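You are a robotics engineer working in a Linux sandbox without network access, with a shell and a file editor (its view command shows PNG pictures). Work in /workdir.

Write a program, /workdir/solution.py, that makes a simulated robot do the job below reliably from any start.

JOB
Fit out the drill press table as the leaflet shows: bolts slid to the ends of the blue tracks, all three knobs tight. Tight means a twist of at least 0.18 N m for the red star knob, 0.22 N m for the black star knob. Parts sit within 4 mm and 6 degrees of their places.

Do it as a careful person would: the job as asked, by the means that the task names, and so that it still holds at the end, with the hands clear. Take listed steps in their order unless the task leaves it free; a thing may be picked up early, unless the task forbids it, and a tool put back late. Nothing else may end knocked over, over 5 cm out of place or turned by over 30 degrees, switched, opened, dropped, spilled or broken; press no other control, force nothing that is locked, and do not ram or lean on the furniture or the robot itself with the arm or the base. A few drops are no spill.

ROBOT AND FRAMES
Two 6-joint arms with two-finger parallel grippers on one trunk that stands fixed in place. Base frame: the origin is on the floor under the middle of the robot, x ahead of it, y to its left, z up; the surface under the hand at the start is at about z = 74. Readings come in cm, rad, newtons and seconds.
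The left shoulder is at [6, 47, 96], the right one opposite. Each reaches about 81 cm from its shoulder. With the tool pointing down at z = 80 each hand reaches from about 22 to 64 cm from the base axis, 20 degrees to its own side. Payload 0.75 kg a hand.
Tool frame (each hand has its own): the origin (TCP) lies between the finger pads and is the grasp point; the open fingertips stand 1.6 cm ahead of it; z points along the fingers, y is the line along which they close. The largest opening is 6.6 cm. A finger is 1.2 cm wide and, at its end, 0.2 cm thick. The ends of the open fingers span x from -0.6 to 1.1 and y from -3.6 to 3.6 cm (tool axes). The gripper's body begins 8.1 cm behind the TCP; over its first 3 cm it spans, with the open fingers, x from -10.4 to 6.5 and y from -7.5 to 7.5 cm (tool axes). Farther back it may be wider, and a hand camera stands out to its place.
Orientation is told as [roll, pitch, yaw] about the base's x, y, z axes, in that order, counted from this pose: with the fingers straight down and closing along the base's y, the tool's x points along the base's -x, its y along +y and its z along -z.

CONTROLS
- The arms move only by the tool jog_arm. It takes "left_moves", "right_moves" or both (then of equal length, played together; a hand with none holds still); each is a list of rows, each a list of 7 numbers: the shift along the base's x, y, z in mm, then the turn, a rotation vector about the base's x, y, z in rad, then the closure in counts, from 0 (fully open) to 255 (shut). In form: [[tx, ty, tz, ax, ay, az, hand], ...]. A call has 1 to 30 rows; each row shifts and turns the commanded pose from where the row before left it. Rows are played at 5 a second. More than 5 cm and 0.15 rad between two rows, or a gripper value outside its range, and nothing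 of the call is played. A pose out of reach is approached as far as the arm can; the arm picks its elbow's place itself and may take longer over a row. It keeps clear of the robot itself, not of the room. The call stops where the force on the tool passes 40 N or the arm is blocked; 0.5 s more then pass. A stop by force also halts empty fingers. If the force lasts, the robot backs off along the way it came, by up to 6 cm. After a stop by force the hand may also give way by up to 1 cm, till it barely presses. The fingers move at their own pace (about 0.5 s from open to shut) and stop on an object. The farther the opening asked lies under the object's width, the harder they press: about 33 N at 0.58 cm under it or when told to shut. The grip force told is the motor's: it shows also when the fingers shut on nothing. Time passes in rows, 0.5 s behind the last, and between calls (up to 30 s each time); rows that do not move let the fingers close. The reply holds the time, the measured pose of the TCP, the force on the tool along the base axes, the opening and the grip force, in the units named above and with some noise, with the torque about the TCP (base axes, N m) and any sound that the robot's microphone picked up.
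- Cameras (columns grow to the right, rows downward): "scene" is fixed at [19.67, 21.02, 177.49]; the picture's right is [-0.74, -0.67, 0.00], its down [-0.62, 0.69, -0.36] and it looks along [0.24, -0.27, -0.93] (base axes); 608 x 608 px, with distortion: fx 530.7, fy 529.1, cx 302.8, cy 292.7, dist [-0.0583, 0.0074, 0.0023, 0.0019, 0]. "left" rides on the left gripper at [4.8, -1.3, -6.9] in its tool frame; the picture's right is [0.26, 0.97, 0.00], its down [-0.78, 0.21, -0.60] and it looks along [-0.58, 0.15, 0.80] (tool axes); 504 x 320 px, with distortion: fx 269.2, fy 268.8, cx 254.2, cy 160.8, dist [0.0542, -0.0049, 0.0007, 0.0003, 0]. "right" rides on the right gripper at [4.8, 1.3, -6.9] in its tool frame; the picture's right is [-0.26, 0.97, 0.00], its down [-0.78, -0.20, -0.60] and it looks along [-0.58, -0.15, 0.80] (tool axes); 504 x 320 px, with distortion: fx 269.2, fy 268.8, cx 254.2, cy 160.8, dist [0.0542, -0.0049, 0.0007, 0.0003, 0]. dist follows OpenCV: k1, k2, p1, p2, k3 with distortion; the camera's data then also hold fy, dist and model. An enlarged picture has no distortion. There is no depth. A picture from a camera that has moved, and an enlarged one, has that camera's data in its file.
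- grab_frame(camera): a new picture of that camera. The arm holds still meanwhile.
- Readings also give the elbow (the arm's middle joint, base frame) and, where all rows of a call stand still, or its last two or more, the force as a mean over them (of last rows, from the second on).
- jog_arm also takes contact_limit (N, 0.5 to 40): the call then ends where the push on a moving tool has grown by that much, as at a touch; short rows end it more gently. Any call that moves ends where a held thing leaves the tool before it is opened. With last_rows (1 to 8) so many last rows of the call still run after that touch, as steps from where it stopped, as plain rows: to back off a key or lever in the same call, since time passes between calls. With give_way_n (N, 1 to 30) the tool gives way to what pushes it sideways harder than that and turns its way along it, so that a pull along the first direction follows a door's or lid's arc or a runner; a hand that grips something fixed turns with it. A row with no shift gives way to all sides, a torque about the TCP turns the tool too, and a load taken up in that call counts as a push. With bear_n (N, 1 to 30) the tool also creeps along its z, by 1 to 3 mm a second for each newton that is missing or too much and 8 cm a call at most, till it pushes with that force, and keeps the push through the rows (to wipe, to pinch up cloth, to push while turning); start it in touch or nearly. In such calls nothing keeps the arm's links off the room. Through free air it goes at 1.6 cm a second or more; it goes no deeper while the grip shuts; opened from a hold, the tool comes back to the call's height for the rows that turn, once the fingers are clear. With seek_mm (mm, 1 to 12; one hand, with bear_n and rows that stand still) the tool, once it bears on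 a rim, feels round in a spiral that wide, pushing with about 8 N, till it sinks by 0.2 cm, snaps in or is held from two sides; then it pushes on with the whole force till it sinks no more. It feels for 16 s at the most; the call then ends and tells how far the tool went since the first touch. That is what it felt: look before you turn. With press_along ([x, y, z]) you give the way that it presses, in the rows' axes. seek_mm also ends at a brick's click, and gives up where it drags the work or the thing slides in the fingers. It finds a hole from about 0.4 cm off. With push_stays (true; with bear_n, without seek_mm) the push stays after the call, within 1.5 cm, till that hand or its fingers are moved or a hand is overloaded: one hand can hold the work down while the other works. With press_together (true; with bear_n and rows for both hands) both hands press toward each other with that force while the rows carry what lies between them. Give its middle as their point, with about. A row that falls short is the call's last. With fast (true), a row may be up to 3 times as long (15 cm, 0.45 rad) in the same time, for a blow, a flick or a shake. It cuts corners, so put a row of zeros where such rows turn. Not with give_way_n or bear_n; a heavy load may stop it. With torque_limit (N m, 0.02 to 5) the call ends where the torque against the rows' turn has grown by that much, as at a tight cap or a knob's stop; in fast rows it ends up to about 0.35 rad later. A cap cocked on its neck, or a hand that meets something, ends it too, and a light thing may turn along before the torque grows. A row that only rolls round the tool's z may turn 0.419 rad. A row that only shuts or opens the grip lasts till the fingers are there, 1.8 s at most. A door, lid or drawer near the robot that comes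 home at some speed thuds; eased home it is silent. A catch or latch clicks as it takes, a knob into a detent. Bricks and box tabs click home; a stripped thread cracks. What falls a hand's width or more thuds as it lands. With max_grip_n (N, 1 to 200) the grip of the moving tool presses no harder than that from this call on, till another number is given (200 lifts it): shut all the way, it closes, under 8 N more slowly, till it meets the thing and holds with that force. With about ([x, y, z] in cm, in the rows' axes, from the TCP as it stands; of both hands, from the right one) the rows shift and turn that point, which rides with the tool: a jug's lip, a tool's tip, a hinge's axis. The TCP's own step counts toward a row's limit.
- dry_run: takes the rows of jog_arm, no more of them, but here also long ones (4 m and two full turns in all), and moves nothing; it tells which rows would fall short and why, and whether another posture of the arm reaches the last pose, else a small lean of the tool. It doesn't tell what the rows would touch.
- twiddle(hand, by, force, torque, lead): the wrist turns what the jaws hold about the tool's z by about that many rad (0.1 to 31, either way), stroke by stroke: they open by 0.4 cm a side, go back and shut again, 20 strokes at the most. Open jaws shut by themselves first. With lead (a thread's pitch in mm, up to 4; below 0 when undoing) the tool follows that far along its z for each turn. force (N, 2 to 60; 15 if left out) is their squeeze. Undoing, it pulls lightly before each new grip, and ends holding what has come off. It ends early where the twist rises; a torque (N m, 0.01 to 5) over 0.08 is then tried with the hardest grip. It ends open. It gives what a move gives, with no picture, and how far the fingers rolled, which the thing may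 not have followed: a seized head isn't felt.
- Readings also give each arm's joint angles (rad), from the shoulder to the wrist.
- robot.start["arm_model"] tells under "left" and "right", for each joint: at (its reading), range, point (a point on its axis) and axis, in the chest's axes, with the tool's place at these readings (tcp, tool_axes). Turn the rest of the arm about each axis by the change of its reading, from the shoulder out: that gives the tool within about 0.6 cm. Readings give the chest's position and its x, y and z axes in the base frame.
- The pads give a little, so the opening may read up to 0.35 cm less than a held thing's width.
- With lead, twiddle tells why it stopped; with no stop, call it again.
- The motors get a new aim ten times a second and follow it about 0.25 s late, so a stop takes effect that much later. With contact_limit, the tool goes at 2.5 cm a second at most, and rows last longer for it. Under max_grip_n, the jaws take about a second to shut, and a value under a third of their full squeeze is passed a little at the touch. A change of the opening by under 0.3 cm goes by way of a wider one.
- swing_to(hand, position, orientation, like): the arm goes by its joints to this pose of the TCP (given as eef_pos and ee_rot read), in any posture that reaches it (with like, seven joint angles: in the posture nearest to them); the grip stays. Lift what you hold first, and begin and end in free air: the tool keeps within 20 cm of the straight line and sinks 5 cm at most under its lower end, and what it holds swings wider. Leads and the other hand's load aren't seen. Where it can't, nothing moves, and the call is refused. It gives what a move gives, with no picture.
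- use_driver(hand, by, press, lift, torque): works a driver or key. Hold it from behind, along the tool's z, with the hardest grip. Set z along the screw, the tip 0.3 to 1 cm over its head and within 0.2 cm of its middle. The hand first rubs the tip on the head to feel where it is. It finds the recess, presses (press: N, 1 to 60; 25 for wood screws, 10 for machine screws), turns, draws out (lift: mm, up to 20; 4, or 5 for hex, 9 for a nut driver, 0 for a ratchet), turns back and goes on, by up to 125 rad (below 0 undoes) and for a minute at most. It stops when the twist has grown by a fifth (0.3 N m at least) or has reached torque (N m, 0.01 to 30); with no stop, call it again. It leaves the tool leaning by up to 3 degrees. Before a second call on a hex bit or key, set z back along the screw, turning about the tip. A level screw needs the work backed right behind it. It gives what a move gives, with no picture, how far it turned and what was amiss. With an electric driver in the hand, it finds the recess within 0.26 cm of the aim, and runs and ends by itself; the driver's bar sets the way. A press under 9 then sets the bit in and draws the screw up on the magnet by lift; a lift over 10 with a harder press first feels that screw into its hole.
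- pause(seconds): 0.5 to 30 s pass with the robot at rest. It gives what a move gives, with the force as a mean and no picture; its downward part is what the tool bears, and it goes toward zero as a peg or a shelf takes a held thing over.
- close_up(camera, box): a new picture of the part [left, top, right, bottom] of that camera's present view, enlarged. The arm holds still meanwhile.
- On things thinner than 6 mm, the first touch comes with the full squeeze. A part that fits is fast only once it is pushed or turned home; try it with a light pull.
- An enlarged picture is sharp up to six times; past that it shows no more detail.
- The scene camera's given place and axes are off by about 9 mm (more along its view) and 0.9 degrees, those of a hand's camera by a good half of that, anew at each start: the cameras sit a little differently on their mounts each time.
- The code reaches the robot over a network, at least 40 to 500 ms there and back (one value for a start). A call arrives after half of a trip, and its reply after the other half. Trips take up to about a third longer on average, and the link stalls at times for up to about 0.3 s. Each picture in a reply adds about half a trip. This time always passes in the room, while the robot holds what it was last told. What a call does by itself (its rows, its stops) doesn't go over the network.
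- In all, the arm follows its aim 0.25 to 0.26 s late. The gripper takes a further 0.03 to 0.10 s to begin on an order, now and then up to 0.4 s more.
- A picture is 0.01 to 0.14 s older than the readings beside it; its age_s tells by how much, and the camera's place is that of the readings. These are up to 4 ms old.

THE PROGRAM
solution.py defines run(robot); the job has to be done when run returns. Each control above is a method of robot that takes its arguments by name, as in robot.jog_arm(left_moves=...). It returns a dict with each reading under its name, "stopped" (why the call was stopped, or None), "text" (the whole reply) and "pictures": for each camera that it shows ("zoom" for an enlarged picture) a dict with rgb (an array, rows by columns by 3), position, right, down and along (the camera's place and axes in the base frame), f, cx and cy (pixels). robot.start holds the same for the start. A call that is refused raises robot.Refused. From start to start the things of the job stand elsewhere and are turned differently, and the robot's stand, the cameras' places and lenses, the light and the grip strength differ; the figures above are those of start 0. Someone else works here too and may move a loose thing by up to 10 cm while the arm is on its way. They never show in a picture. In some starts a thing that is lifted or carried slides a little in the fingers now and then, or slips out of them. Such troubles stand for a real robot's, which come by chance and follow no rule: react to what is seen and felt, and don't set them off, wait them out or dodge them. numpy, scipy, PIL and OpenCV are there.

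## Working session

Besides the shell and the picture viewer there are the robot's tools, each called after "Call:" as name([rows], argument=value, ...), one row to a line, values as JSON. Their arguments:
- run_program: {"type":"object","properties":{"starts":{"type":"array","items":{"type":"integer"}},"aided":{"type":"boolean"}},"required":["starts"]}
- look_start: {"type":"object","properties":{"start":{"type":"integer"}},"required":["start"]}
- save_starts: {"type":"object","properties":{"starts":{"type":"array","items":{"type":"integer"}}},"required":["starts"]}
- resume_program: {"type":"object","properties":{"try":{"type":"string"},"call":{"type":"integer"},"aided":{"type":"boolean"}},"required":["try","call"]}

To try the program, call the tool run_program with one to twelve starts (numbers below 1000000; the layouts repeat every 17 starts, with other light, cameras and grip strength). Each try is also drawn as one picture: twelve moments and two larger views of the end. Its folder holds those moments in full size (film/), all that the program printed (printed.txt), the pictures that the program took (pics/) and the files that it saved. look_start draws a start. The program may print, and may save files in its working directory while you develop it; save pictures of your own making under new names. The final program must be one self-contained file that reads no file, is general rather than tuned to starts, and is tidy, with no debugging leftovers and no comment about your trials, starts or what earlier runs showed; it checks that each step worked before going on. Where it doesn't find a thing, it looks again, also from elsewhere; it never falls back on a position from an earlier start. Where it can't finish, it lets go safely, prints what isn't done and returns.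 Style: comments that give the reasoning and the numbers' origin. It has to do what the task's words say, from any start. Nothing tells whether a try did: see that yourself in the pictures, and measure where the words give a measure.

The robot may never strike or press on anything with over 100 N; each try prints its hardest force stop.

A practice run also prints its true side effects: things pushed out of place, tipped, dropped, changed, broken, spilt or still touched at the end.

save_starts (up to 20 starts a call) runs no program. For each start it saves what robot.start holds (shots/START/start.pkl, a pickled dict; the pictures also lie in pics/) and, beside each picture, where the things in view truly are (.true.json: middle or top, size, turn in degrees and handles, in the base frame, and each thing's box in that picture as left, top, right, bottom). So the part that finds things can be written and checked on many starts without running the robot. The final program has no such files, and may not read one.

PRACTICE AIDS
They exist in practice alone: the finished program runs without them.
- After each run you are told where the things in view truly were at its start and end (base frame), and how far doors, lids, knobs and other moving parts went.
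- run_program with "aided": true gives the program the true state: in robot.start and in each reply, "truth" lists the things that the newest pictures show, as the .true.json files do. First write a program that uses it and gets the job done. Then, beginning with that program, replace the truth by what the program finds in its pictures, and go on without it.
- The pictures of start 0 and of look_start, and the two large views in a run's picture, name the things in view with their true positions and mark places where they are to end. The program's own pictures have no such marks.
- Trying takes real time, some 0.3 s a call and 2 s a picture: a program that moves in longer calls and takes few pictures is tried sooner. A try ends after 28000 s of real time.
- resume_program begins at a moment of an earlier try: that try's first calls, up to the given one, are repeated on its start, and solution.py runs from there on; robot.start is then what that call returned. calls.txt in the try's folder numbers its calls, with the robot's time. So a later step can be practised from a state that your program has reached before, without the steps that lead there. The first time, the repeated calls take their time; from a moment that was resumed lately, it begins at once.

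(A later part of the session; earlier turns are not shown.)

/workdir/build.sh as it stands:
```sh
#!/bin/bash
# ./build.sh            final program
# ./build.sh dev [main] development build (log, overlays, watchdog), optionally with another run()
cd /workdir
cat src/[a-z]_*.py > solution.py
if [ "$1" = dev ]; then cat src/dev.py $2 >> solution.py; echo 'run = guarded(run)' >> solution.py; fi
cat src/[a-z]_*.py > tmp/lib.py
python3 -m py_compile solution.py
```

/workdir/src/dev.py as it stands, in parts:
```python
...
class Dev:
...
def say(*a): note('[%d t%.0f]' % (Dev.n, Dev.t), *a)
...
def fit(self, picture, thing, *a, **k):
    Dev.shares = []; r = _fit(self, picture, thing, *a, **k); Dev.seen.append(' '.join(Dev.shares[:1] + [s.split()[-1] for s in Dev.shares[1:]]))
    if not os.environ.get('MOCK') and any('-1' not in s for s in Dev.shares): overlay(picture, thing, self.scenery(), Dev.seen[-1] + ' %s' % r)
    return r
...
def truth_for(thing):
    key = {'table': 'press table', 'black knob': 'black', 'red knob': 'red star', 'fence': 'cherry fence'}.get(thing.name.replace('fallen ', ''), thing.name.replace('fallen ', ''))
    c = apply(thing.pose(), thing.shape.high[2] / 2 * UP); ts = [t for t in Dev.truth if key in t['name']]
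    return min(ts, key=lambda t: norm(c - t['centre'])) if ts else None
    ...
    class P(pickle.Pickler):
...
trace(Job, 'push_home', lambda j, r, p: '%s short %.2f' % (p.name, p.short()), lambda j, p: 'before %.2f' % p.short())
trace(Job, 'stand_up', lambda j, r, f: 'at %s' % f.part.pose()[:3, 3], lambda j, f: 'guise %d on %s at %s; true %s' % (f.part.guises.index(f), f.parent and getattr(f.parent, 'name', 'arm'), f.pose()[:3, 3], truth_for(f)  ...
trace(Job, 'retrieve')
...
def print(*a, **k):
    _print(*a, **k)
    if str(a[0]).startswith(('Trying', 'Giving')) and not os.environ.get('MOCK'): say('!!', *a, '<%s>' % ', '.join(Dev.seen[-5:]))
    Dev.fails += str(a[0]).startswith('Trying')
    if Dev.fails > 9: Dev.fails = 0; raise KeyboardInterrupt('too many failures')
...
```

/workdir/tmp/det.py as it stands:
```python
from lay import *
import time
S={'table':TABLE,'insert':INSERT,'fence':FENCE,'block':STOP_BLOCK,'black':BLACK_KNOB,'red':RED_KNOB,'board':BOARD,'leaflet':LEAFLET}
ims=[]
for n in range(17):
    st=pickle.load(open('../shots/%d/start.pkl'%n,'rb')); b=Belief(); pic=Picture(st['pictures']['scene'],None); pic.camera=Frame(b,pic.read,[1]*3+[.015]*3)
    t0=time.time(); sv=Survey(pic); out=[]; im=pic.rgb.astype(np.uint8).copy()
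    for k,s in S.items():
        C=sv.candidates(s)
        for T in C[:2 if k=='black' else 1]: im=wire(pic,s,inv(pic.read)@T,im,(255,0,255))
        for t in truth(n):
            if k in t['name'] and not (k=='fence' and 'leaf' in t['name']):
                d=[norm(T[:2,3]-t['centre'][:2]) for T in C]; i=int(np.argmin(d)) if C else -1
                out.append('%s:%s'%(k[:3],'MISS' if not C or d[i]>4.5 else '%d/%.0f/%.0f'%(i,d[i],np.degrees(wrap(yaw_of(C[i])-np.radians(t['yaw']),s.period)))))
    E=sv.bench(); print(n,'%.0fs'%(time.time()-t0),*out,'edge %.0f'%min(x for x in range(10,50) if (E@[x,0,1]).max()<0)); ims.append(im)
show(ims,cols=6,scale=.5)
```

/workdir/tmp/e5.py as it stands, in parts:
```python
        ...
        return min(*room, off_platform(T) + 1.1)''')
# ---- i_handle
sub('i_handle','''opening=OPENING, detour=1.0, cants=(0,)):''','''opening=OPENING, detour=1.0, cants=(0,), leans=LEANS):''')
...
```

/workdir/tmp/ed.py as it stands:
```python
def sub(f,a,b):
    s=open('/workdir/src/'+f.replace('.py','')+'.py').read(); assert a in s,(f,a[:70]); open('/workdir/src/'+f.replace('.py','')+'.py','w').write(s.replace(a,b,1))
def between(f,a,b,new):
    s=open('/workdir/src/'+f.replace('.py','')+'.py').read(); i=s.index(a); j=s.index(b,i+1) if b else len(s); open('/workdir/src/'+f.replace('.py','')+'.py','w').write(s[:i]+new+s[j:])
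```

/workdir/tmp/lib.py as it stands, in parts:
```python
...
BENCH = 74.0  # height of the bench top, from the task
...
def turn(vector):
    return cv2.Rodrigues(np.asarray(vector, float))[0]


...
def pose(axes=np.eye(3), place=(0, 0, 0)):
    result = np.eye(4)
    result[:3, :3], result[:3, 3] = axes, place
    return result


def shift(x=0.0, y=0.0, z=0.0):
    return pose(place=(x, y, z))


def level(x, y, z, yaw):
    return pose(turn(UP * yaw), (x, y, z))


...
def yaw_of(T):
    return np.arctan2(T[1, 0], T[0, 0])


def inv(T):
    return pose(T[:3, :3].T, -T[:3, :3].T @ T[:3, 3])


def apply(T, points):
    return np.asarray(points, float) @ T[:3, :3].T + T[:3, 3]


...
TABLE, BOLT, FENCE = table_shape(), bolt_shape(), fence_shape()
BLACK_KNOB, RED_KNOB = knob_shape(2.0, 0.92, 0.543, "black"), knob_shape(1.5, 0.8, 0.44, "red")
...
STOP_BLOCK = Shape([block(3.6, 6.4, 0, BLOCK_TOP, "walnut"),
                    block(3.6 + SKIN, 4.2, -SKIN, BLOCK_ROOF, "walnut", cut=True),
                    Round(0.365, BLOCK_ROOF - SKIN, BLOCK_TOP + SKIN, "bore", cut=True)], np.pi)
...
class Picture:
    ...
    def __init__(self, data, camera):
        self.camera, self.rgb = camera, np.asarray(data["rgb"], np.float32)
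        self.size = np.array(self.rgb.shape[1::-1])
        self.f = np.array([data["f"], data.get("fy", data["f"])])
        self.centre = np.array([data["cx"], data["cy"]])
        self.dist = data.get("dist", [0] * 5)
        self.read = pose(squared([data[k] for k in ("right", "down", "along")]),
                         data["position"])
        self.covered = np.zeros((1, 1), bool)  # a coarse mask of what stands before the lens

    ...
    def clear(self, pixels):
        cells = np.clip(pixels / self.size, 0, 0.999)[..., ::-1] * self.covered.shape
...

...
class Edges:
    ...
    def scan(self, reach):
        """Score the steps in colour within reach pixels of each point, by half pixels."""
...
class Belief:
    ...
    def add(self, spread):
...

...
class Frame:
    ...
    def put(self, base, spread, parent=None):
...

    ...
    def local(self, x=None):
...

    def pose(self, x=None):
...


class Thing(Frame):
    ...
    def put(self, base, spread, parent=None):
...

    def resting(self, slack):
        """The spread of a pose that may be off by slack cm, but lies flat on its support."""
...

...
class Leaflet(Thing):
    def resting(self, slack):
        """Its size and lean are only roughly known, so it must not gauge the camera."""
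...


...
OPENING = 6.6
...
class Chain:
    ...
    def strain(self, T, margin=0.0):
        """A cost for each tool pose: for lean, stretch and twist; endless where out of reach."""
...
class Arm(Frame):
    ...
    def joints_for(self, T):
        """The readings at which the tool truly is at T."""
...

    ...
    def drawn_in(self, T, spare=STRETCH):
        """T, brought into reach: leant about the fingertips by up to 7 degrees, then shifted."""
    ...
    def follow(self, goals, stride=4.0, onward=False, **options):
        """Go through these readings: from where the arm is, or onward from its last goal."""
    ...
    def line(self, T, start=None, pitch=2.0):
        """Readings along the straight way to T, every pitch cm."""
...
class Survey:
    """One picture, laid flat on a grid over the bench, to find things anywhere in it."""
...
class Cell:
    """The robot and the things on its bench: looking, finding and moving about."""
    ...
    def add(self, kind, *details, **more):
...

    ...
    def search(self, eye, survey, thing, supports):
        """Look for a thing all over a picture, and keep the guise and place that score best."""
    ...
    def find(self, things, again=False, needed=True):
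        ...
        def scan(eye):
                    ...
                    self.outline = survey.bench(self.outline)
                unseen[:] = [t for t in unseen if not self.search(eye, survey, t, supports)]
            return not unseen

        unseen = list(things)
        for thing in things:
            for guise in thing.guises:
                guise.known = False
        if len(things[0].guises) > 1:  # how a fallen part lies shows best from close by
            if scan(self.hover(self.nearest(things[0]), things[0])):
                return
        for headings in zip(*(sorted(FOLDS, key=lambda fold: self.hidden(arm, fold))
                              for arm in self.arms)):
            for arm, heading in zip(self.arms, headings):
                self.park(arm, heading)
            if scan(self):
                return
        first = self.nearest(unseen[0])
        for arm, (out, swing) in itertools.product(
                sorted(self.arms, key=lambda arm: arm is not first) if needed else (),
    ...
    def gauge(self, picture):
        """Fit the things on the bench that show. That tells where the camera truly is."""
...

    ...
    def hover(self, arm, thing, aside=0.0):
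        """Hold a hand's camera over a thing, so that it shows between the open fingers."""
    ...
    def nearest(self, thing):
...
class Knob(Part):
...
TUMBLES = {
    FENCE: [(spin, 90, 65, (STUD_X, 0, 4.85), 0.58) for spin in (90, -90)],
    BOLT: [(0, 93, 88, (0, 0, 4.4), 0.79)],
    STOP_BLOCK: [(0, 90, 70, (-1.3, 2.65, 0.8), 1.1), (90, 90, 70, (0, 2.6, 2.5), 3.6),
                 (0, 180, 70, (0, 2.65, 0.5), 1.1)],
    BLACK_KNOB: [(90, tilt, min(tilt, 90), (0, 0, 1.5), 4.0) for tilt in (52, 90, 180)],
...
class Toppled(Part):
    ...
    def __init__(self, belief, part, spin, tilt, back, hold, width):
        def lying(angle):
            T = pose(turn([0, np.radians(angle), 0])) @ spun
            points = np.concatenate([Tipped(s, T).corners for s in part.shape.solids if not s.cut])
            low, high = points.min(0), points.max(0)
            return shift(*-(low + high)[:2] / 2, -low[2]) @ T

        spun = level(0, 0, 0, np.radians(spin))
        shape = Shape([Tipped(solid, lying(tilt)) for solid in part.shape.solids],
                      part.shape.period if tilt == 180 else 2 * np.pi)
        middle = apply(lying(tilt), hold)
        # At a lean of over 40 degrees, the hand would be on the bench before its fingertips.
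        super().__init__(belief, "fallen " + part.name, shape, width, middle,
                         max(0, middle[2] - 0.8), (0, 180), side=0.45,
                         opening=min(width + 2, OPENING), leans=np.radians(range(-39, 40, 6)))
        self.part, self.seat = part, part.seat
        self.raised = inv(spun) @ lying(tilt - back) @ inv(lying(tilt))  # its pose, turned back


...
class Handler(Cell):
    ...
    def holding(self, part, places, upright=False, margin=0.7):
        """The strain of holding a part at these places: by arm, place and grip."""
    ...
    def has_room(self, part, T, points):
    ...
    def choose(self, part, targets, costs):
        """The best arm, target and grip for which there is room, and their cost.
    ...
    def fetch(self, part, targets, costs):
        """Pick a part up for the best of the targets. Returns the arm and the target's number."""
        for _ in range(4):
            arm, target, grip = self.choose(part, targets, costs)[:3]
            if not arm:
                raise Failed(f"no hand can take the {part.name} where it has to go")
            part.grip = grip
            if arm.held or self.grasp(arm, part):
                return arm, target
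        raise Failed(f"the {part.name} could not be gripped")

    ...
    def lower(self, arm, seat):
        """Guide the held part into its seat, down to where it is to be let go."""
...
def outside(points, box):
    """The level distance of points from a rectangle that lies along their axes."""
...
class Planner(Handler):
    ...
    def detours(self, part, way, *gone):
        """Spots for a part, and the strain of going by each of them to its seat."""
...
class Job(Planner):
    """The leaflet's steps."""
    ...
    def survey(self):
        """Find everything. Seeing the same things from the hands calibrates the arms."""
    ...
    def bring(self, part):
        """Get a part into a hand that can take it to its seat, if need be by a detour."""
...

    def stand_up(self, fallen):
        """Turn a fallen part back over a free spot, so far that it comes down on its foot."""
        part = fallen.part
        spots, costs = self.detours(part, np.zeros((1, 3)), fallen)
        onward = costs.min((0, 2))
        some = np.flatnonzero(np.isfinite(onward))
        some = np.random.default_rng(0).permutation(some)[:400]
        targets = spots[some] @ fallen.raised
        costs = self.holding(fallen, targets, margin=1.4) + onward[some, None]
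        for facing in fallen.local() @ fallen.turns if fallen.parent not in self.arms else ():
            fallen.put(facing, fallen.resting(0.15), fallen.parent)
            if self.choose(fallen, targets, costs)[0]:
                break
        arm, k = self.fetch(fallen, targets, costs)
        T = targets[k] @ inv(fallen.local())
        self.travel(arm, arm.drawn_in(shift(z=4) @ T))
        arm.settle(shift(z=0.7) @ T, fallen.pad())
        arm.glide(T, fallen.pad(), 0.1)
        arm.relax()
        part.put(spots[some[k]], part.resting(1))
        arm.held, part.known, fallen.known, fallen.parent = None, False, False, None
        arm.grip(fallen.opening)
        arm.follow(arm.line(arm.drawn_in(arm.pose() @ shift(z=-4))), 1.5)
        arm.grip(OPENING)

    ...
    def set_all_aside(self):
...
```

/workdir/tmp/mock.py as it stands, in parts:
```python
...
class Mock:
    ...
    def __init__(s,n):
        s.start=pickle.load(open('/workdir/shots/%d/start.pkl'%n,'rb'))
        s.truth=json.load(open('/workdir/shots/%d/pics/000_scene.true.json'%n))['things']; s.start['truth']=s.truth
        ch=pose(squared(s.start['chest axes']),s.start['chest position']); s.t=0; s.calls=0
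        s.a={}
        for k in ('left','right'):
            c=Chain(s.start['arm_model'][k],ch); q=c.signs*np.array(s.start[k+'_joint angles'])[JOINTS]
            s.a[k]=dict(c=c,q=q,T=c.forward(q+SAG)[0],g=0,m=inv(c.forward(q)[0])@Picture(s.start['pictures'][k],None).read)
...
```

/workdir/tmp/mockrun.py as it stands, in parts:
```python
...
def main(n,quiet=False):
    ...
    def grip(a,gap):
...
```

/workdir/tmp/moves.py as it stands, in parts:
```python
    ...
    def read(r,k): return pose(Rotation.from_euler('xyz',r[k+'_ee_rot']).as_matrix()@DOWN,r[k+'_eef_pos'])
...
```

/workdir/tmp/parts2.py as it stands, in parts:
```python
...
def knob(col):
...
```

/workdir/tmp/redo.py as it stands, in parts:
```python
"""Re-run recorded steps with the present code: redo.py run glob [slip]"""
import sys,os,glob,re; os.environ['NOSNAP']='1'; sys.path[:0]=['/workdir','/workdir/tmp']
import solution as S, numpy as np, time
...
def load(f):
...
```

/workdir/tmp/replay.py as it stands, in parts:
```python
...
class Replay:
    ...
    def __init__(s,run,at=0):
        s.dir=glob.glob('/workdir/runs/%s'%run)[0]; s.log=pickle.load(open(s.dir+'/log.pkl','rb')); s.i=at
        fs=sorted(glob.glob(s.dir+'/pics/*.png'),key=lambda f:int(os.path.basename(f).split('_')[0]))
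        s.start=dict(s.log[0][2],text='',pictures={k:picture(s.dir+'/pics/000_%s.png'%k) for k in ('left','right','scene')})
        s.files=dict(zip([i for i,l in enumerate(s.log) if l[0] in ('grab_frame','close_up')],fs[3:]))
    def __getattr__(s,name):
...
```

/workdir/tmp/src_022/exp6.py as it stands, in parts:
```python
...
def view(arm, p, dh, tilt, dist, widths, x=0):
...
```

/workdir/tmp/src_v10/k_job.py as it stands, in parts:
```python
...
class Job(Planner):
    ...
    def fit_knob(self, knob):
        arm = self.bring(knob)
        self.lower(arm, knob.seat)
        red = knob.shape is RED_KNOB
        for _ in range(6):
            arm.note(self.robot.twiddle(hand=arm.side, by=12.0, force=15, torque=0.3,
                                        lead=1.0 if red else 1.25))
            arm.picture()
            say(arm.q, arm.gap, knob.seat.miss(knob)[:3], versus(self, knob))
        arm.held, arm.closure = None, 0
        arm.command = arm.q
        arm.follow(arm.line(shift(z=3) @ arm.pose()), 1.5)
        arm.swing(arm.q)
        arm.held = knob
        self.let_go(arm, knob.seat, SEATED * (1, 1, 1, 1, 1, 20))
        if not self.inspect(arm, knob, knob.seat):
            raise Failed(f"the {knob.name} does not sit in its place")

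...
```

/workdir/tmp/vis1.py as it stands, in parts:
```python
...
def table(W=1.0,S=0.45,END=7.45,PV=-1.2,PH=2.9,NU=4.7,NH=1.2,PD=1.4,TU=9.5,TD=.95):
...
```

```bash
cd /workdir && cat > tmp/t15.py <<'EOF'
"""search with guises on the recorded wide pictures after a relocate snapshot"""
import sys; sys.path.insert(0,'/workdir/tmp')
from redo import *
from replay import picture
f=glob.glob('/workdir/runs/'+sys.argv[1])[0]; count=int(sys.argv[2])
for g in glob.glob('o*.jpg'): os.remove(g)
job,name,a,k=load(f); R=job.robot.r; thing=a[0]; n0=R.i
for t in job.things: t.guises=[t]; t.slant=np.zeros(6)
thing.guises+=[job.add(S.Toppled,thing,*w) for w in S.TUMBLES.get(thing.shape,())]
if thing is job.fence: thing.slant=np.array([0,0,1,.02,.08,0])
x0,P0=job.belief.x.copy(),job.belief.P.copy()
wide=[i for i in R.files if i>n0 and R.log[i][0]=='grab_frame'][:count]
for i in wide:
    job.belief.x,job.belief.P=x0.copy(),P0.copy(); cam=R.log[i][1]['camera']; R.i=i-1; S.Dev.n=i-1
    eye=job if cam=='scene' else job.arms[cam=='right']
    pic=eye.picture()
    class E:
        def picture(s,*a): return pic
    for g in thing.guises: g.known=False
    job.gauge(pic); t0=time.time()
    try: sv=S.Survey(pic)
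    except S.Failed as e: print(i,cam,e); continue
    sup=[None]+[t for t in job.things if t.known and t.shape in S.DECKS and t.shape.radius>thing.shape.radius]
    ok=job.search(E(),sv,thing,sup); g=[g for g in thing.guises if g.known]
    print('==',i,cam,ok,'%.0fs'%(time.time()-t0),[(thing.guises.index(x),x.parent and x.parent.name,x.pose()[:3,3],round(np.degrees(S.yaw_of(x.pose())))) for x in g],S.truth_for(thing) and [S.truth_for(thing)[k] for k in ('centre','yaw','tilt')])
    for x in g: job.fit(pic,x,0.3)
EOF
python3 tmp/t15.py '022_start68/s0228_relocate.pkl' 4 2>&1 | cut -c1-170 | grep -v ' 0.00$'; python3 tmp/t15.py '022_start216/s0459_relocate.pkl' 4 2>&1 | cut -c1-170 | grep -v ' 0.00$'
```

```text
   confirm #241 fence [47.5 20.5 74. ] 0.32 0.25 0.63 0.62 1.15
   confirm #241 fallen fence2 [49.  21.5 74. ] 0.35 0.35 0.47 0.43 0.87
== 241 right False 22s [] [[52.8, 19.9, 76.0], 1.0, 90]
   confirm #245 fence [64. 21. 74.] 0.34 0.33 0.80 0.67 1.35
   confirm #245 fence [60. 21. 74.] 0.45 0.44 0.76 0.79 1.38
   confirm #245 fence [53. 18. 74.] 0.77 0.81 0.44 0.50 1.61
   confirm #245 fallen fence2 [53.  18.5 74. ] 0.53 0.52 0.57 0.56 1.22
== 245 right True 11s [(0, None, array([54.91, 20.12, 74.78]), -171)] [[52.8, 19.9, 76.0], 1.0, 90]
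   confirm #250 fence [53. 21. 74.] 0.63 0.79 0.65 0.56 1.53
   confirm #250 fallen fence1 [53. 20. 74.] 0.92 0.92 0.89 0.89 1.85
   confirm #250 fallen fence2 [53. 22. 74.] 0.44 0.44 0.49 0.49 1.18
== 250 scene True 6s [(1, None, array([53.2 , 19.79, 74.  ]), -89)] [[52.8, 19.9, 76.0], 1.0, 90]
   confirm #259 fence [53. 21. 74.] 0.66 0.78 0.66 0.71 1.59
   confirm #259 fallen fence1 [53. 20. 74.] 0.96 0.93 0.89 0.89 1.86
   confirm #259 fallen fence2 [53.5 22.  74. ] 0.44 0.44 0.56 0.52 1.22
== 259 scene True 6s [(1, None, array([53.2 , 19.78, 74.  ]), -89)] [[52.8, 19.9, 76.0], 1.0, 90]
== 462 right False 21s [] [[33.5, -15.1, 79.2], 136.0, 0]
   confirm #466 fence [ 35. -15.  74.] 0.86 0.86 0.25 0.25 1.74
   confirm #466 fallen fence1 [ 36.5 -18.   74. ] 0.05 0.05 0.50 0.50 1.31
   confirm #466 fence [ 35.  -15.   76.4] 0.76 0.66 0.21 0.35 1.54
   confirm #466 fallen fence1 [ 34.5 -16.   76.4] 0.35 0.35 0.52 0.48 1.30
== 466 right True 14s [(0, None, array([ 34.43, -14.4 ,  76.47]), 138)] [[33.5, -15.1, 79.2], 136.0, 0]
   confirm #471 fence [ 35.  -13.5  74. ] 0.65 0.61 0.39 0.36 1.36
   confirm #471 fence [ 38. -16.  74.] 0.49 0.49 0.24 0.24 1.16
   confirm #471 fence [ 34.5 -15.   76.4] 0.64 0.61 0.38 0.39 1.35
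   confirm #471 fence [ 37.  -17.   76.4] 0.45 0.48 0.24 0.23 1.11
   confirm #471 fallen fence1 [ 36.  -14.5  76.4] 0.39 0.39 0.51 0.51 1.17
== 471 scene True 23s [(0, None, array([ 34.16, -14.61,  76.79]), 138)] [[33.5, -15.1, 79.2], 136.0, 0]
== 476 scene False 18s [] [[33.5, -15.1, 79.2], 136.0, 0]
```

```bash
cd /workdir && cat > tmp/e7.py <<'EOF'
from ed import *
sub('h_cell','''        if len(things[0].guises) > 1:  # how a fallen part lies shows best from close by
            if scan(self.hover(self.nearest(things[0]), things[0])):
                return
''','''        # How a small part has fallen shows best in a hand's slanting view.
        if (len(things[0].guises) > 1 and things[0].shape.radius < 5
                and scan(self.hover(self.nearest(things[0]), things[0]))):
            return
''')
EOF
PYTHONPATH=tmp python3 tmp/e7.py; cat > src/exp16.py <<'EOF'
# fault injection: the hand opens on the way, in the starts listed here (told by the scene camera's place)
SPILLS = {}
_run = run
def run(robot):
    key = tuple(np.round(robot.start['pictures']['scene']['position'], 1).tolist())
    plan = dict(SPILLS.get(key, ()))
    if not plan: return _run(robot)
    rng = np.random.default_rng(int(abs(key[0]) * 10)); _travel = Cell.travel; Dev.fails = -8
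    def travel(j, arm, T, alone=True):
        part = arm.held
        if part and alone and part.name in plan:
            tilt = plan.pop(part.name); share = rng.uniform(0.0, 0.9)
            a, b = (arm.joints_for(arm.drawn_in(shift(z=BENCH + 7.5 - (X @ part.local())[2, 3]) @ X)) for X in (arm.pose(), T))
            M = arm.pose(q=a + share * (b - a))
            _travel(j, arm, arm.drawn_in(M))
            if tilt:
                s = max((1, -1), key=lambda s: -arm.chain.strain(M @ pose(turn([s * tilt, 0, 0]))))
                arm.follow(arm.line(arm.drawn_in(M @ pose(turn([s * tilt, 0, 0])))))
            say('SPILL', part.name, 'share %.2f at' % share, part.pose()[:3, 3])
            arm.held = None; arm.grip(OPENING); arm.follow(arm.line(shift(z=1) @ arm.pose())); arm.held = part; arm.grip(0)
        return _travel(j, arm, T, alone)
    Cell.travel = travel
    def fit_knob(j, knob):
        if knob.name in plan:
            arm = j.bring(knob); j.lower(arm, knob.seat)
        elif knob.origin:
            j.bring(knob); j.set_all_aside()
    Job.fit_knob = fit_knob; Knob.seated = lambda k: True
    _run(robot)
EOF
cat > tmp/mkexp.py <<'EOF'
import pickle,sys,numpy as np
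plans=eval(sys.argv[1]); out={}
for n,p in plans.items():
    s=pickle.load(open('/workdir/shots/%d/start.pkl'%n,'rb')); out[tuple(np.round(s['pictures']['scene']['position'],1).tolist())]=p
open('/workdir/tmp/main.py','w').write(open('/workdir/src/exp16.py').read().replace('SPILLS = {}','SPILLS = %r'%out))
EOF
cat > tmp/mockfall.py <<'EOF'
"""mock run with spills: a re-find gives each guise in turn"""
import sys,os; sys.path[:0]=['/workdir','/workdir/tmp']
import mockrun; from mockrun import S,np
run=S.run
def myrun(R):
    find0=S.Cell.find; rng=np.random.default_rng(int(sys.argv[1]))
    def find(j,things,again=False,needed=True):
        if not again: return find0(j,things,again,needed)
        t=things[0]
        for g in t.guises: g.known=False
        t.count=getattr(t,'count',0)+1; g=t.guises[t.count] if t.count<len(t.guises) else t
        P=t.pose(); on=S.outside(S.apply(S.inv(j.table.pose()),P[:3,3]),S.FOOTPRINT)==0
        X=S.level(*P[:2,3],76.4 if on else 74,S.yaw_of(P) if g is t else S.yaw_of(P)+np.pi/2 if t is j.fence else rng.uniform(0,6.3))
        g.put(S.inv(j.table.pose())@X if on else X,np.zeros(6),j.table if on else None); g.doubted=False
    S.Cell.find=find; run(R)
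S.run=myrun; mockrun.main(int(sys.argv[1]))
EOF
python3 tmp/mkexp.py "{n:{'bolt':0,'fence':0.8,'black knob':0,'red knob':0,'stop block':0} for n in range(17)}" && ./build.sh dev tmp/main.py && cd tmp/w && (for n in 1 4; do OMP_NUM_THREADS=1 timeout 400 python3 ../mockfall.py $n > f$n.txt 2>&1 & done; wait); grep -h 'SPILL\|stand_up\|Trying\|Giving\|Error\|grasp.*fallen\|^end\|All parts\|Not done' f1.txt f4.txt | cut -c1-150
```

```text
[68 t120] SPILL bolt share 0.49 at [40.14 -7.92 80.56]
[247 t441] SPILL fence share 0.78 at [42.4  -0.41 81.59]
[336 t575] SPILL black knob share 0.14 at [ 29.39 -14.46  81.19]
[364 t623] SPILL stop block share 0.37 at [52.18 20.02 80.65]
All parts are in place and the knobs are tight.
end; pictures 106 cpu 15 real 14
[66 t121] SPILL bolt share 0.60 at [42.42 -3.53 81.58]
[234 t396] SPILL fence share 0.63 at [39.9  12.56 82.02]
[327 t548] SPILL black knob share 0.86 at [36.78 -3.77 81.49]
Trying again: the stop block does not sit in its place.
[402 t670] SPILL stop block share 0.75 at [39.25 14.14 81.18]
[438 t726] SPILL red knob share 0.55 at [49.69 -8.78 81.72]
All parts are in place and the knobs are tight.
end; pictures 127 cpu 19 real 19
```

```bash
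cd /workdir && python3 - <<'EOF'
import re
s=open('src/exp16.py').read(); s=re.sub(r'\bpart\b','item',s); open('src/exp16.py','w').write(s)
EOF
python3 tmp/mkexp.py "{n:{'bolt':0,'fence':0.8,'black knob':0,'red knob':0,'stop block':0} for n in range(17)}" && ./build.sh dev tmp/main.py && cd tmp/w && (for n in 1 4; do OMP_NUM_THREADS=1 timeout 400 python3 ../mockfall.py $n > f$n.txt 2>&1 & done; wait); grep -h 'SPILL\|stand_up\|Trying\|Giving\|Error\|grasp.*fallen\|^end\|All parts\|Not done' f1.txt f4.txt | cut -c1-110
```

```text
[68 t120] SPILL bolt share 0.49 at [40.14 -7.92 80.56]
Trying again: the bolt is not where it was.
[73 t127] stand_up guise 1 on table at [40.11 -7.98 76.4 ]; true [[48.4, -19.2, 77.2], -88.0, 0]
[84 t148] grasp right fallen bolt True gap 0.79 lean 33 miss [-0.04 -0.    0.01] <>
[95 t172] stand_up at [40.34  4.85 76.4 ] <>
[284 t507] SPILL fence share 0.78 at [42.4  -0.41 81.59]
Trying again: the fence is not where it was.
[289 t515] stand_up guise 1 on table at [42.38 -0.37 76.4 ]; true [[38.7, 37.9, 76.8], -86.0, 0]
[302 t542] grasp right fallen fence True gap 0.58 lean 27 miss [0.   0.03 0.04] <>
[313 t566] stand_up at [ 54. -44.  74.] <>
[313 t566] stand_up guise 2 on None at [ 54. -44.  74.]; true [[38.7, 37.9, 76.8], -86.0, 0]
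[323 t579] grasp right fallen fence True gap 0.58 lean 33 miss [-0.01  0.01 -0.  ] <>
[333 t600] stand_up at [ 56. -44.  74.] <>
[426 t736] SPILL black knob share 0.14 at [ 29.39 -14.46  81.19]
Trying again: the black knob is not where it was.
[431 t743] stand_up guise 1 on None at [ 29.26 -14.64  74.  ]; true [[29.5, -15.7, 75.1], -152.0, 0]
[441 t762] grasp right fallen black knob True gap 4.00 lean 27 miss [ 0.04 -0.01  0.03] <>
[452 t786] stand_up at [ 40. -26.  74.] <>
[452 t786] stand_up guise 2 on None at [ 40. -26.  74.]; true [[37.6, -17.5, 75.1], -134.0, 0]
Trying again: no hand can take the fallen black knob where it has to go.
[454 t789] stand_up guise 3 on None at [ 40. -26.  74.]; true [[37.6, -17.5, 75.1], -134.0, 0]
[466 t812] grasp right fallen black knob True gap 4.00 lean 39 miss [ 0.02 -0.    0.01] <>
[477 t837] stand_up at [ 50. -42.  74.] <>
[519 t904] SPILL stop block share 0.37 at [52.18 20.02 80.65]
Trying again: the stop block is not where it was.
[524 t912] stand_up guise 1 on None at [52.16 20.03 74.  ]; true [[54.7, 37.3, 75.9], 148.0, 0]
[534 t929] grasp left fallen stop block True gap 1.10 lean 33 miss [-0.    0.    0.03] <>
[544 t951] stand_up at [32.83  0.82 76.4 ] <>
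[544 t951] stand_up guise 2 on table at [32.83  0.82 76.4 ]; true [[54.7, 37.3, 75.9], 148.0, 0]
[559 t984] grasp right fallen stop block True gap 3.60 lean 33 miss [ 0.   -0.    0.01] <>
[569 t1006] stand_up at [ 38. -30.  74.] <>
[569 t1006] stand_up guise 3 on None at [ 38. -30.  74.]; true [[54.7, 37.3, 75.9], 148.0, 0]
[580 t1022] grasp right fallen stop block True gap 1.10 lean 39 miss [-0.    0.01  0.01] <>
[590 t1045] stand_up at [32.83  0.82 76.4 ] <>
[631 t1106] SPILL red knob share 0.50 at [ 51.08 -17.75  81.57]
Trying again: the red knob is not where it was.
[636 t1114] stand_up guise 1 on None at [ 51.05 -17.77  74.  ]; true [[61.7, -34.3, 75.1], 94.0, 0]
Trying again: no hand can take the fallen red knob where it has to go.
[638 t1117] stand_up guise 2 on None at [ 51.05 -17.77  74.  ]; true [[61.7, -34.3, 75.1], 94.0, 0]
Trying again: no hand can take the fallen red knob where it has to go.
[640 t1120] stand_up guise 3 on None at [ 51.05 -17.77  74.  ]; true [[61.7, -34.3, 75.1], 94.0, 0]
Trying again: no hand can take the fallen red knob where it has to go.
All parts are in place and the knobs are tight.
end; pictures 145 cpu 35 real 36
[66 t121] SPILL bolt share 0.60 at [42.42 -3.53 81.58]
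Trying again: the bolt is not where it was.
[71 t128] stand_up guise 1 on table at [42.44 -3.5  76.4 ]; true [[51.0, -9.2, 77.2], -94.0, 0]
Trying again: no hand can take the fallen bolt where it has to go.
[223 t384] SPILL fence share 0.63 at [39.9  12.56 82.02]
Trying again: the fence is not where it was.
[228 t391] stand_up guise 1 on table at [39.84 12.64 76.4 ]; true [[47.3, 33.9, 76.8], -7.0, 0]
[239 t416] grasp left fallen fence True gap 0.58 lean 21 miss [-0.02  0.01 -0.02] <>
[250 t441] stand_up at [34.22 12.09 76.4 ] <>
[250 t441] stand_up guise 2 on table at [34.22 12.09 76.4 ]; true [[47.3, 33.9, 76.8], -7.0, 0]
[260 t454] grasp left fallen fence True gap 0.58 lean 33 miss [-0.02 -0.02  0.02] <>
[270 t475] stand_up at [34.22 12.09 76.4 ] <>
[369 t630] SPILL black knob share 0.86 at [36.78 -3.77 81.49]
Trying again: the black knob is not where it was.
[374 t637] stand_up guise 1 on table at [36.76 -3.79 76.4 ]; true [[31.5, -23.2, 75.1], -90.0, 0]
[388 t666] grasp left fallen black knob True gap 4.00 lean 27 miss [0.02 0.   0.05] <>
[398 t687] stand_up at [40. 26. 74.] <>
[398 t687] stand_up guise 2 on None at [40. 26. 74.]; true [[31.5, -23.2, 75.1], -90.0, 0]
[409 t702] grasp left fallen black knob True gap 4.00 lean 39 miss [-0.02  0.    0.03] <>
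[419 t724] stand_up at [44. 28. 74.] <>
[419 t724] stand_up guise 3 on None at [44. 28. 74.]; true [[31.5, -23.2, 75.1], -90.0, 0]
[431 t746] grasp left fallen black knob True gap 4.00 lean 39 miss [-0.   -0.    0.07] <>
[442 t770] stand_up at [44. 28. 74.] <>
[483 t834] SPILL stop block share 0.75 at [39.25 14.14 81.18]
Trying again: the stop block is not where it was.
[488 t842] stand_up guise 1 on table at [39.18 14.21 76.4 ]; true [[56.1, 52.3, 75.9], -62.0, 0]
[498 t857] grasp left fallen stop block True gap 1.10 lean 33 miss [ 0.03  0.02 -0.04] <>
[508 t878] stand_up at [36. 28. 74.] <>
[508 t878] stand_up guise 2 on None at [36. 28. 74.]; true [[56.1, 52.3, 75.9], -62.0, 0]
[519 t895] grasp left fallen stop block True gap 3.60 lean 15 miss [-0.  0.  0.] <>
[530 t919] stand_up at [40.66  6.5  76.4 ] <>
[530 t919] stand_up guise 3 on table at [40.66  6.5  76.4 ]; true [[56.1, 52.3, 75.9], -62.0, 0]
[541 t940] grasp left fallen stop block True gap 1.10 lean 27 miss [ 0.   -0.01  0.04] <>
[551 t961] stand_up at [44. 38. 74.] <>
[596 t1035] SPILL red knob share 0.55 at [49.69 -8.78 81.72]
Trying again: the red knob is not where it was.
[601 t1042] stand_up guise 1 on None at [49.7 -8.8 74. ]; true [[62.1, -23.9, 75.1], 44.0, 0]
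Trying again: no hand can take the fallen red knob where it has to go.
[603 t1045] stand_up guise 2 on None at [49.7 -8.8 74. ]; true [[62.1, -23.9, 75.1], 44.0, 0]
Trying again: no hand can take the fallen red knob where it has to go.
[605 t1048] stand_up guise 3 on None at [49.7 -8.8 74. ]; true [[62.1, -23.9, 75.1], 44.0, 0]
Trying again: no hand can take the fallen red knob where it has to go.
All parts are in place and the knobs are tight.
end; pictures 147 cpu 39 real 40
```

```bash
cd /workdir && cat > tmp/e8.py <<'EOF'
from ed import *
between('k_job','    def stand_up(self, fallen):','        for facing in','''    def righting(self, fallen):
        """Poses in which to let a fallen part go, and the strain of holding it there.

        It is turned back over a free spot, so far that it comes down on its foot. Where
        the hand cannot lean enough for that, it is first carried elsewhere as it lies.
        """
        spots, costs = self.detours(fallen.part, np.zeros((1, 3)), fallen)
        onward = costs.min((0, 2))
        some = np.random.default_rng(0).permutation(np.flatnonzero(np.isfinite(onward)))[:400]
        raised, flat = spots[some] @ fallen.raised, spots[some] @ fallen.flat
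        turning, carrying = (self.holding(fallen, poses, margin=1.4) for poses in (raised, flat))
        turning += onward[some, None]
        anywhere = level(50, 0, BENCH, 0) @ fallen.raised @ fallen.grips
        turning[..., [not self.has_room(fallen, T, np.zeros((0, 3))) for T in anywhere]] = np.inf
        later = (carrying + turning.min(1, keepdims=True, initial=np.inf)).min((0, 2))
        return np.r_[raised, flat], np.concatenate([turning, carrying + later[:, None] + 3], 1)

    def stand_up(self, fallen):
        """Take a fallen part one step towards standing. It then has to be found again."""
        targets, costs = self.righting(fallen)
''')
sub('k_job','''        part.put(spots[some[k]], part.resting(1))
        arm.held, part.known, fallen.known, fallen.parent = None, False, False, None
''','''        for guise in (fallen, fallen.part):
            guise.put(level(*targets[k, :2, 3], BENCH, 0), guise.resting(1))
            arm.held, guise.known = None, False
''')
sub('k_job','''        for _ in range(4):
            self.find([part], again=True)''','''        for _ in range(6):
            self.find([part], again=True)''')
sub('i_handle','''        self.raised = inv(spun) @ lying(tilt - back) @ inv(lying(tilt))  # its pose, turned back
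''','''        # Its poses on a spot that is meant for the part: as it lies, and turned back.
        self.flat, self.raised = inv(spun), inv(spun) @ lying(tilt - back) @ inv(lying(tilt))
''')
between('i_handle','    BOLT: [(0, 93','}\n','''    BOLT: [(0, 93, 86, (0, 0, 4.4), 0.79)],
    STOP_BLOCK: [(0, 90, 70, (-1.3, 2.65, 0.8), 1.1), (90, 90, 65, (0, 2.6, 2.5), 3.6),
                 (0, 180, 70, (0, 2.65, 0.5), 1.1)],
    BLACK_KNOB: [(90, tilt, min(tilt - 12, 90), (0, 0, 1.5), 4.0) for tilt in (52, 90, 180)],
    RED_KNOB: [(90, tilt, min(tilt - 12, 88), (0, 0, 1.5), 3.0) for tilt in (64, 90, 180)],
''')
sub('dev',"lambda j, r, f: 'at %s' % f.part.pose()[:3, 3]","lambda j, r, f: 'at %s lean %s' % (f.part.pose()[:3, 3], [round(np.degrees(np.arccos(-a.pose()[2, 2]))) for a in j.arms])")
EOF
PYTHONPATH=tmp python3 tmp/e8.py; ./build.sh dev tmp/main.py && cd tmp/w && (for n in 1 4; do OMP_NUM_THREADS=1 timeout 400 python3 ../mockfall.py $n > f$n.txt 2>&1 & done; wait); grep -h 'stand_up at\|Trying.*no \|Giving\|Error\|grasp.*fallen\|^end\|All parts\|Not done' f1.txt f4.txt | sed 's/ miss.*//; s/^\[[^]]*\]//' | cut -c1-80 | paste - -
```

```text
 grasp right fallen bolt True gap 0.79 lean 33	 stand_up at [40.97  5.07 74.  ] lean [1, 53] <>
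 grasp right fallen fence True gap 0.58 lean 27	 stand_up at [ 52.88 -42.06  74.  ] lean [2, 38] <>
 grasp right fallen fence True gap 0.58 lean 33	 stand_up at [ 57.12 -45.94  74.  ] lean [2, 32] <>
 grasp right fallen black knob True gap 4.00 lean 15	 stand_up at [28.24  2.21 74.  ] lean [2, 25] <>
 grasp left fallen black knob True gap 4.00 lean 39	 stand_up at [32.51 -0.82 74.  ] lean [39, 2] <>
 grasp left fallen black knob True gap 4.00 lean 39	 stand_up at [32.62 -0.26 74.  ] lean [51, 2] <>
 grasp left fallen stop block True gap 1.10 lean 27	 stand_up at [56.85 29.46 74.  ] lean [43, 2] <>
 grasp left fallen stop block True gap 3.60 lean 21	 stand_up at [38.44  2.67 74.  ] lean [44, 2] <>
 grasp right fallen stop block True gap 1.10 lean 39	 stand_up at [ 38.21 -26.    74.  ] lean [1, 31] <>
 grasp right fallen red knob True gap 3.00 lean 3	 stand_up at [27.33  1.9  74.  ] lean [1, 3] <>
 grasp right fallen red knob True gap 3.00 lean 3	 stand_up at [ 58. -30.  74.] lean [1, 3] <>
 grasp right fallen red knob True gap 3.00 lean 3	 stand_up at [ 48. -44.  74.] lean [1, 3] <>
All parts are in place and the knobs are tight.	end; pictures 158 cpu 41 real 42
 grasp right fallen bolt True gap 0.79 lean 3	 stand_up at [ 34. -14.  74.] lean [2, 3] <>
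 grasp left fallen fence True gap 0.58 lean 21	 stand_up at [35.94 13.52 74.  ] lean [44, 2] <>
 grasp left fallen fence True gap 0.58 lean 27	 stand_up at [32.5  10.66 74.  ] lean [38, 2] <>
 grasp left fallen black knob True gap 4.00 lean 27	 stand_up at [34.44  5.92 74.  ] lean [13, 2] <>
 grasp left fallen black knob True gap 4.00 lean 27	 stand_up at [45.16 24.55 74.  ] lean [51, 2] <>
 grasp left fallen black knob True gap 4.00 lean 39	 stand_up at [45.45 25.05 74.  ] lean [51, 2] <>
 grasp left fallen stop block True gap 1.10 lean 33	 stand_up at [36.54 29.15 74.  ] lean [37, 2] <>
 grasp left fallen stop block True gap 3.60 lean 15	 stand_up at [35.49 31.45 74.  ] lean [50, 2] <>
 grasp left fallen stop block True gap 1.10 lean 39	 stand_up at [56.   24.21 74.  ] lean [31, 2] <>
Trying again: no hand can take the fallen red knob where it has to go.	Trying again: no hand can take the fallen red knob where it has to go.
Trying again: no hand can take the fallen red knob where it has to go.	All parts are in place and the knobs are tight.
end; pictures 150 cpu 43 real 45	
```

```bash
cd /workdir && cat > tmp/e9.py <<'EOF'
from ed import *
between('k_job','        targets, costs = self.righting(fallen)','        arm, k = self.fetch(fallen','''        def face(T):
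            fallen.put(T, fallen.resting(0.15), fallen.parent)
            return self.choose(fallen, targets, costs)[3]

        targets, costs = self.righting(fallen)
        if fallen.parent not in self.arms:
            face(min(fallen.local() @ fallen.turns, key=face))
''')
EOF
PYTHONPATH=tmp python3 tmp/e9.py; ./build.sh dev; head -3 tmp/t{3,4,5,6,7,8,9,10,11,12,13}.py tmp/det.py tmp/tele.py | grep -v '^import\|^from\|^$' | cut -c1-170; cat tmp/teleall.sh
```

```text
==> tmp/t3.py <==
job,name,a,k=load('/workdir/runs/017_start41/s0000_survey.pkl')
==> tmp/t4.py <==
==> tmp/t5.py <==
"""Track the fence through the recorded pictures after it was seated."""
==> tmp/t6.py <==
for run in sys.argv[1:]:
==> tmp/t7.py <==
for run in sorted(glob.glob('/workdir/runs/01[78]_*')):
==> tmp/t8.py <==
fs=sorted(glob.glob('/workdir/shots/*/pics/000_scene.png'))+[sorted(glob.glob(r+'/pics/*_scene.png'))[1] for r in sorted(glob.glob('/workdir/runs/0[12]*')) if len(glob.gl
==> tmp/t9.py <==
for n in (212,215,213,1,208,219,227,8,15,216,229,239,9,0,2,232,214,223):
==> tmp/t10.py <==
f=sorted(glob.glob('/workdir/runs/022_start73/s0093_route.pkl'))[0]
==> tmp/t11.py <==
for f in sorted(glob.glob('/workdir/runs/022_start71/s0[45]*_regrip.pkl'))[:8]:
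==> tmp/t12.py <==
for run in sorted(glob.glob('runs/019_*')+glob.glob('runs/022_*')):
    tr=open(run+'/trace.txt').read().split('\n'); L=None; out=[]
==> tmp/t13.py <==
for f in sorted(glob.glob('/workdir/runs/022_start212/s03[789]*.pkl')):
==> tmp/det.py <==
S={'table':TABLE,'insert':INSERT,'fence':FENCE,'block':STOP_BLOCK,'black':BLACK_KNOB,'red':RED_KNOB,'board':BOARD,'leaflet':LEAFLET}
==> tmp/tele.py <==
"""Teleporting run of the plan: python3 tele.py layouts... ; env P=seed moves one thing by up to 10 cm on its first approach"""
cd /workdir; export OMP_NUM_THREADS=1; (python3 tmp/tele.py 0 2 4 6 8 10 12 14 16 > tmp/w/ta.txt 2>&1 & python3 tmp/tele.py 1 3 5 7 9 11 13 15 > tmp/w/tb.txt 2>&1; wait); sort -n tmp/w/ta.txt tmp/w/tb.txt
```

```bash
cd /workdir && cat > tmp/t16.py <<'EOF'
"""replay the survey of recorded runs with the present code"""
import sys; sys.path.insert(0,'/workdir/tmp')
from redo import *
for run in sys.argv[1:]:
    S.TRUTH.clear(); S.Dev.n=0; S.Dev.t0=time.time(); j=S.Job(S.Dev(Replay(run)))
    try: j.survey(); print(run,'outline',S.apply(j.camera.pose(),j.outline)[:,:2].min(0),S.apply(j.camera.pose(),j.outline)[:,:2].max(0))
    except (S.Failed,End) as e: print(run,repr(e))
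EOF
(OMP_NUM_THREADS=1 python3 tmp/t16.py 022_start73 022_start216 > tmp/w/a.txt 2>&1 & OMP_NUM_THREADS=1 python3 tmp/t16.py 022_start71 022_start229 > tmp/w/b.txt 2>&1; wait); grep -h 'survey\|^022\|Error\|line' tmp/w/a.txt tmp/w/b.txt | cut -c1-220
```

```text
[102 t181] survey tab 0.4/-0 har 0.4/-0 fen 0.3/-0 ins 0.4/-0 sto 0.4/-0 bla 0.4/-1 bla 0.4/-0 red 0.3/-1 leaf True off [ -4   1  -2  -7 -20 -13] [ -1   3  -1 -19  19  17] <inser -1.00, stop  -1.00, black 1.00, black 1.0
022_start73 outline [ 25.35 -58.19] [92.61 55.42]
022_start216 Lost('the table is not where it was')
022_start71 Failed('the black knob is not to be seen')
022_start229 Lost('the table is not where it was')
```

```bash
cd /workdir && grep 'confirm' tmp/w/b.txt | cut -c1-100 | head -32; echo; grep confirm runs/022_start71/trace.txt | head -12 | cut -c1-100;  grep confirm runs/022_start229/trace.txt | head -12 | cut -c1-100
```

```text
   confirm #17 leaflet [75.5 -9.5 74. ] -1.00 0.10 0.00
   confirm #17 leaflet [69.5 16.5 74. ] 0.82 0.33 1.19
   confirm #17 leaflet [69.5 19.  74. ] 0.44 0.37 0.89
   confirm #17 leaflet [69.5  3.  74. ] 0.41 0.18 0.00
   confirm #18 table [47. 10. 74.] 0.54 0.86 1.69
   confirm #18 hardware board [ 51.1  -19.73  74.  ] 0.57 0.96 1.60
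   confirm #19 fence [53.48 34.24 74.  ] 0.83 0.99 0.61 0.01 1.67
   confirm #20 insert [36.04 48.94 74.  ] 0.88 1.78
   confirm #21 stop block [50.59 46.62 74.  ] 0.92 1.70
   confirm #22 black knob [ 67.5  -24.55  74.  ] 0.81 1.58
   confirm #23 black knob [ 25.87 -11.96  74.  ] 0.15 0.00
   confirm #24 black knob [ 47.41 -70.73  74.  ] 0.28 0.00
   confirm #25 black knob [ 29.99 -33.48  74.  ] 0.14 0.00
   confirm #26 black knob [ 33.14 -75.68  74.  ] -1.00 0.00
   confirm #27 red knob [ 41.19 -28.68  74.  ] -1.00 0.00
   confirm #28 red knob [ 61.09 -62.22  74.  ] -1.00 0.00
   confirm #29 red knob [ 65.16 -66.76  74.  ] -1.00 0.00
   confirm #30 red knob [27.36  9.61 74.  ] -1.00 0.00
   confirm #36 black knob [54.5 66.  74. ] 0.27 0.00
   confirm #37 black knob [66.5 43.5 74. ] -1.00 0.00
   confirm #38 black knob [57.5 78.  74. ] 0.18 0.00
   confirm #39 black knob [85. 78. 74.] -1.00 0.00
   confirm #40 red knob [48.5 71.  74. ] -1.00 0.00
   confirm #41 red knob [44.5 45.5 74. ] -1.00 0.00
   confirm #42 red knob [41.  58.5 74. ] -1.00 0.00
   confirm #43 red knob [36. 58. 74.] -1.00 0.00
   confirm #53 black knob [59.  49.5 74. ] -1.00 0.00
   confirm #54 black knob [61.5 53.5 74. ] -1.00 0.00
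   confirm #55 black knob [64.  52.5 74. ] -1.00 0.00
   confirm #56 black knob [70.  55.5 74. ] -1.00 0.00
   confirm #57 red knob [54.42 26.52 74.  ] -1.00 0.00
   confirm #58 red knob [37.32 18.35 74.  ] -1.00 0.00

   confirm leaflet [75.5 -9.5] -1.00 0.10 0.00
   confirm leaflet [69.5 16.5] 0.82 0.33 1.19
   confirm leaflet [69.5 19. ] 0.44 0.37 0.89
   confirm leaflet [69.5  3. ] 0.41 0.18 0.00
   confirm table [47. 10.] 0.54 0.86 1.69
   confirm hardware board [ 51.1  -19.73] 0.57 0.96 1.60
   confirm fence [53.48 34.24] 0.83 0.93 0.61 0.01 1.67
   confirm insert [36.04 48.94] 0.88 1.78
   confirm stop block [50.59 46.62] 0.92 1.70
   confirm black knob [ 67.5  -24.55] 0.81 1.58
   confirm black knob [ 25.87 -11.96] 0.15 0.00
   confirm black knob [ 47.41 -70.73] 0.28 0.00
   confirm leaflet [77.5 38.5] -1.00 0.14 0.00
   confirm leaflet [64.5  5. ] 0.81 0.17 1.26
   confirm leaflet [66.  -7.5] 0.32 0.33 0.00
   confirm leaflet [66. -5.] 0.38 0.21 0.00
   confirm table [44.  16.5] 0.89 0.45 1.78
   confirm hardware board [ 56.89 -14.06] 0.86 0.63 1.69
   confirm fence [54.52 38.55] 0.95 0.92 0.68 0.01 1.79
   confirm insert [34.91 37.25] 0.98 1.93
   confirm stop block [46.92 55.6 ] 0.92 1.72
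   confirm black knob [ 38.56 -12.93] 0.89 1.73
   confirm black knob [ 47.05 -21.51] 0.86 1.72
   confirm red knob [ 49.22 -35.55] 0.85 1.77
```

```bash
cd /workdir && sed -n '/^022_start71/,$p' tmp/w/b.txt | cut -c1-120 | tail -18; sed -n 1,25p runs/022_start229/trace.txt | grep -v confirm | cut -c1-160
```

```text
022_start71 Failed('the black knob is not to be seen')
[9 t21] calibrate True [-0.19 -0.44 -0.01] <inser -1.00, stop  -1.00, black -1.00, finge 1.00, finge 1.00>
[14 t26] calibrate True [-0.38  0.18 -0.24] <finge 1.00, finge 1.00>
   confirm #15 leaflet [77.5 38.5 74. ] -1.00 0.14 0.00
   confirm #15 leaflet [64.5  5.  74. ] 0.81 0.17 1.26
   confirm #15 leaflet [66.  -7.5 74. ] 0.32 0.33 0.00
   confirm #15 leaflet [66. -5. 74.] 0.38 0.21 0.00
   confirm #16 table [44.  16.5 74. ] 0.89 0.45 1.78
   confirm #16 hardware board [ 56.89 -14.06  74.  ] 0.86 0.63 1.69
   confirm #17 fence [54.52 38.55 74.  ] 0.95 0.99 0.68 0.01 1.82
   confirm #18 insert [34.91 37.25 74.  ] 0.98 1.93
   confirm #19 stop block [46.92 55.6  74.  ] 0.92 1.72
   confirm #20 black knob [ 38.56 -12.93  74.  ] 0.89 1.73
   confirm #21 black knob [ 47.05 -21.51  74.  ] 0.86 1.72
   confirm #22 red knob [ 49.22 -35.55  74.  ] 0.85 1.77
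022_start229 Lost('the table is not where it was')
[9 t21] calibrate True [-0.19 -0.44 -0.01] <finge 1.00, finge 1.00>
[14 t26] calibrate True [-0.38  0.18 -0.24] <finge 1.00, finge 1.00>
[28 t50] !! Trying again: the fence is not where it was. <stop  -1.00, black -1.00, black -1.00, red k -1.00, fence 0.44 0.44 0.44>
[28 t50] recover doubted ['fence']
[33 t58] recognise fence True <black -1.00, black -1.00, red k -1.00, fence 0.44 0.44 0.44, fence 0.65 0.65>
[33 t58] relocate fence bel [ 14.47 -21.95   2.76] y-125 t0.1 | true-bel [-0.07 -0.16  0.04] y1 tilt 0 <>
[40 t71] calibrate True [-0.17 -0.43 -0.05] <finge 1.00, finge 1.00>
[45 t77] calibrate True [-0.38  0.19 -0.28] <finge 1.00, finge 1.00>
```

```bash
cd /workdir && sed -i 's/print(run,repr(e))/print(run,repr(e),S.Dev.n,j.robot.r.i,[s for s in S.Dev.seen if "-1" not in s][-6:])/' tmp/t16.py; python3 tmp/t16.py 022_start229 022_start216 022_start239 022_start208 2>&1 | grep '^022\|survey' | cut -c1-250
```

```text
022_start229 Lost('the table is not where it was') 34 33 ['fence 0.83', 'fence 0.73 0.73', 'table 1.00', 'fence 0.73', 'stop  0.98', 'table 0.06 0.06 0.05']
022_start216 Lost('the table is not where it was') 56 55 ['hardw 0.89', 'fence 0.97', 'inser 0.76', 'fence 0.28 0.83', 'fence 0.83', 'table 0.05 0.15 0.14']
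[40 t76] survey tab 0.4/-0 har 0.5/-0 fen 0.5/-0 ins 0.5/-1 sto 0.6/-1 bla 0.4/-0 bla 0.4/-1 red 0.7/-1 leaf True off [-11   6  -7   9  -4   7] [  8  -9  10 -33 -17  32] <inser -1.00, stop  -1.00, black -1.00, black 1.00, red k 0.82>
022_start239 outline [ 25.35 -75.43] [92.39 60.33]
022_start208 Failed('the black knob is not to be seen') 119 231 ['hardw 0.24', 'table 0.05', 'hardw 0.26', 'table 0.12', 'hardw 0.91', 'fence 0.64']
```

```bash
cd /workdir && python3 tmp/mkexp.py "{201:{'bolt':0,'insert':0,'fence':0.8,'washer':0},203:{'fence':0.8,'black knob':0,'stop block':0,'red knob':0},205:{'washer':0,'black knob':0.6,'stop block':0.8,'red knob':0.6},206:{'bolt':0,'fence':0,'black knob':0,'stop block':0,'red knob':0},210:{'insert':0,'fence':0.8,'black knob':0.3,'red knob':0.3}}" && ./build.sh dev tmp/main.py && rm -rf tmp/src_023 && cp -r src tmp/src_023 && tail -5 solution.py
```

```text
        elif knob.origin:
            j.bring(knob); j.set_all_aside()
    Job.fit_knob = fit_knob; Knob.seated = lambda k: True
    _run(robot)
run = guarded(run)
```

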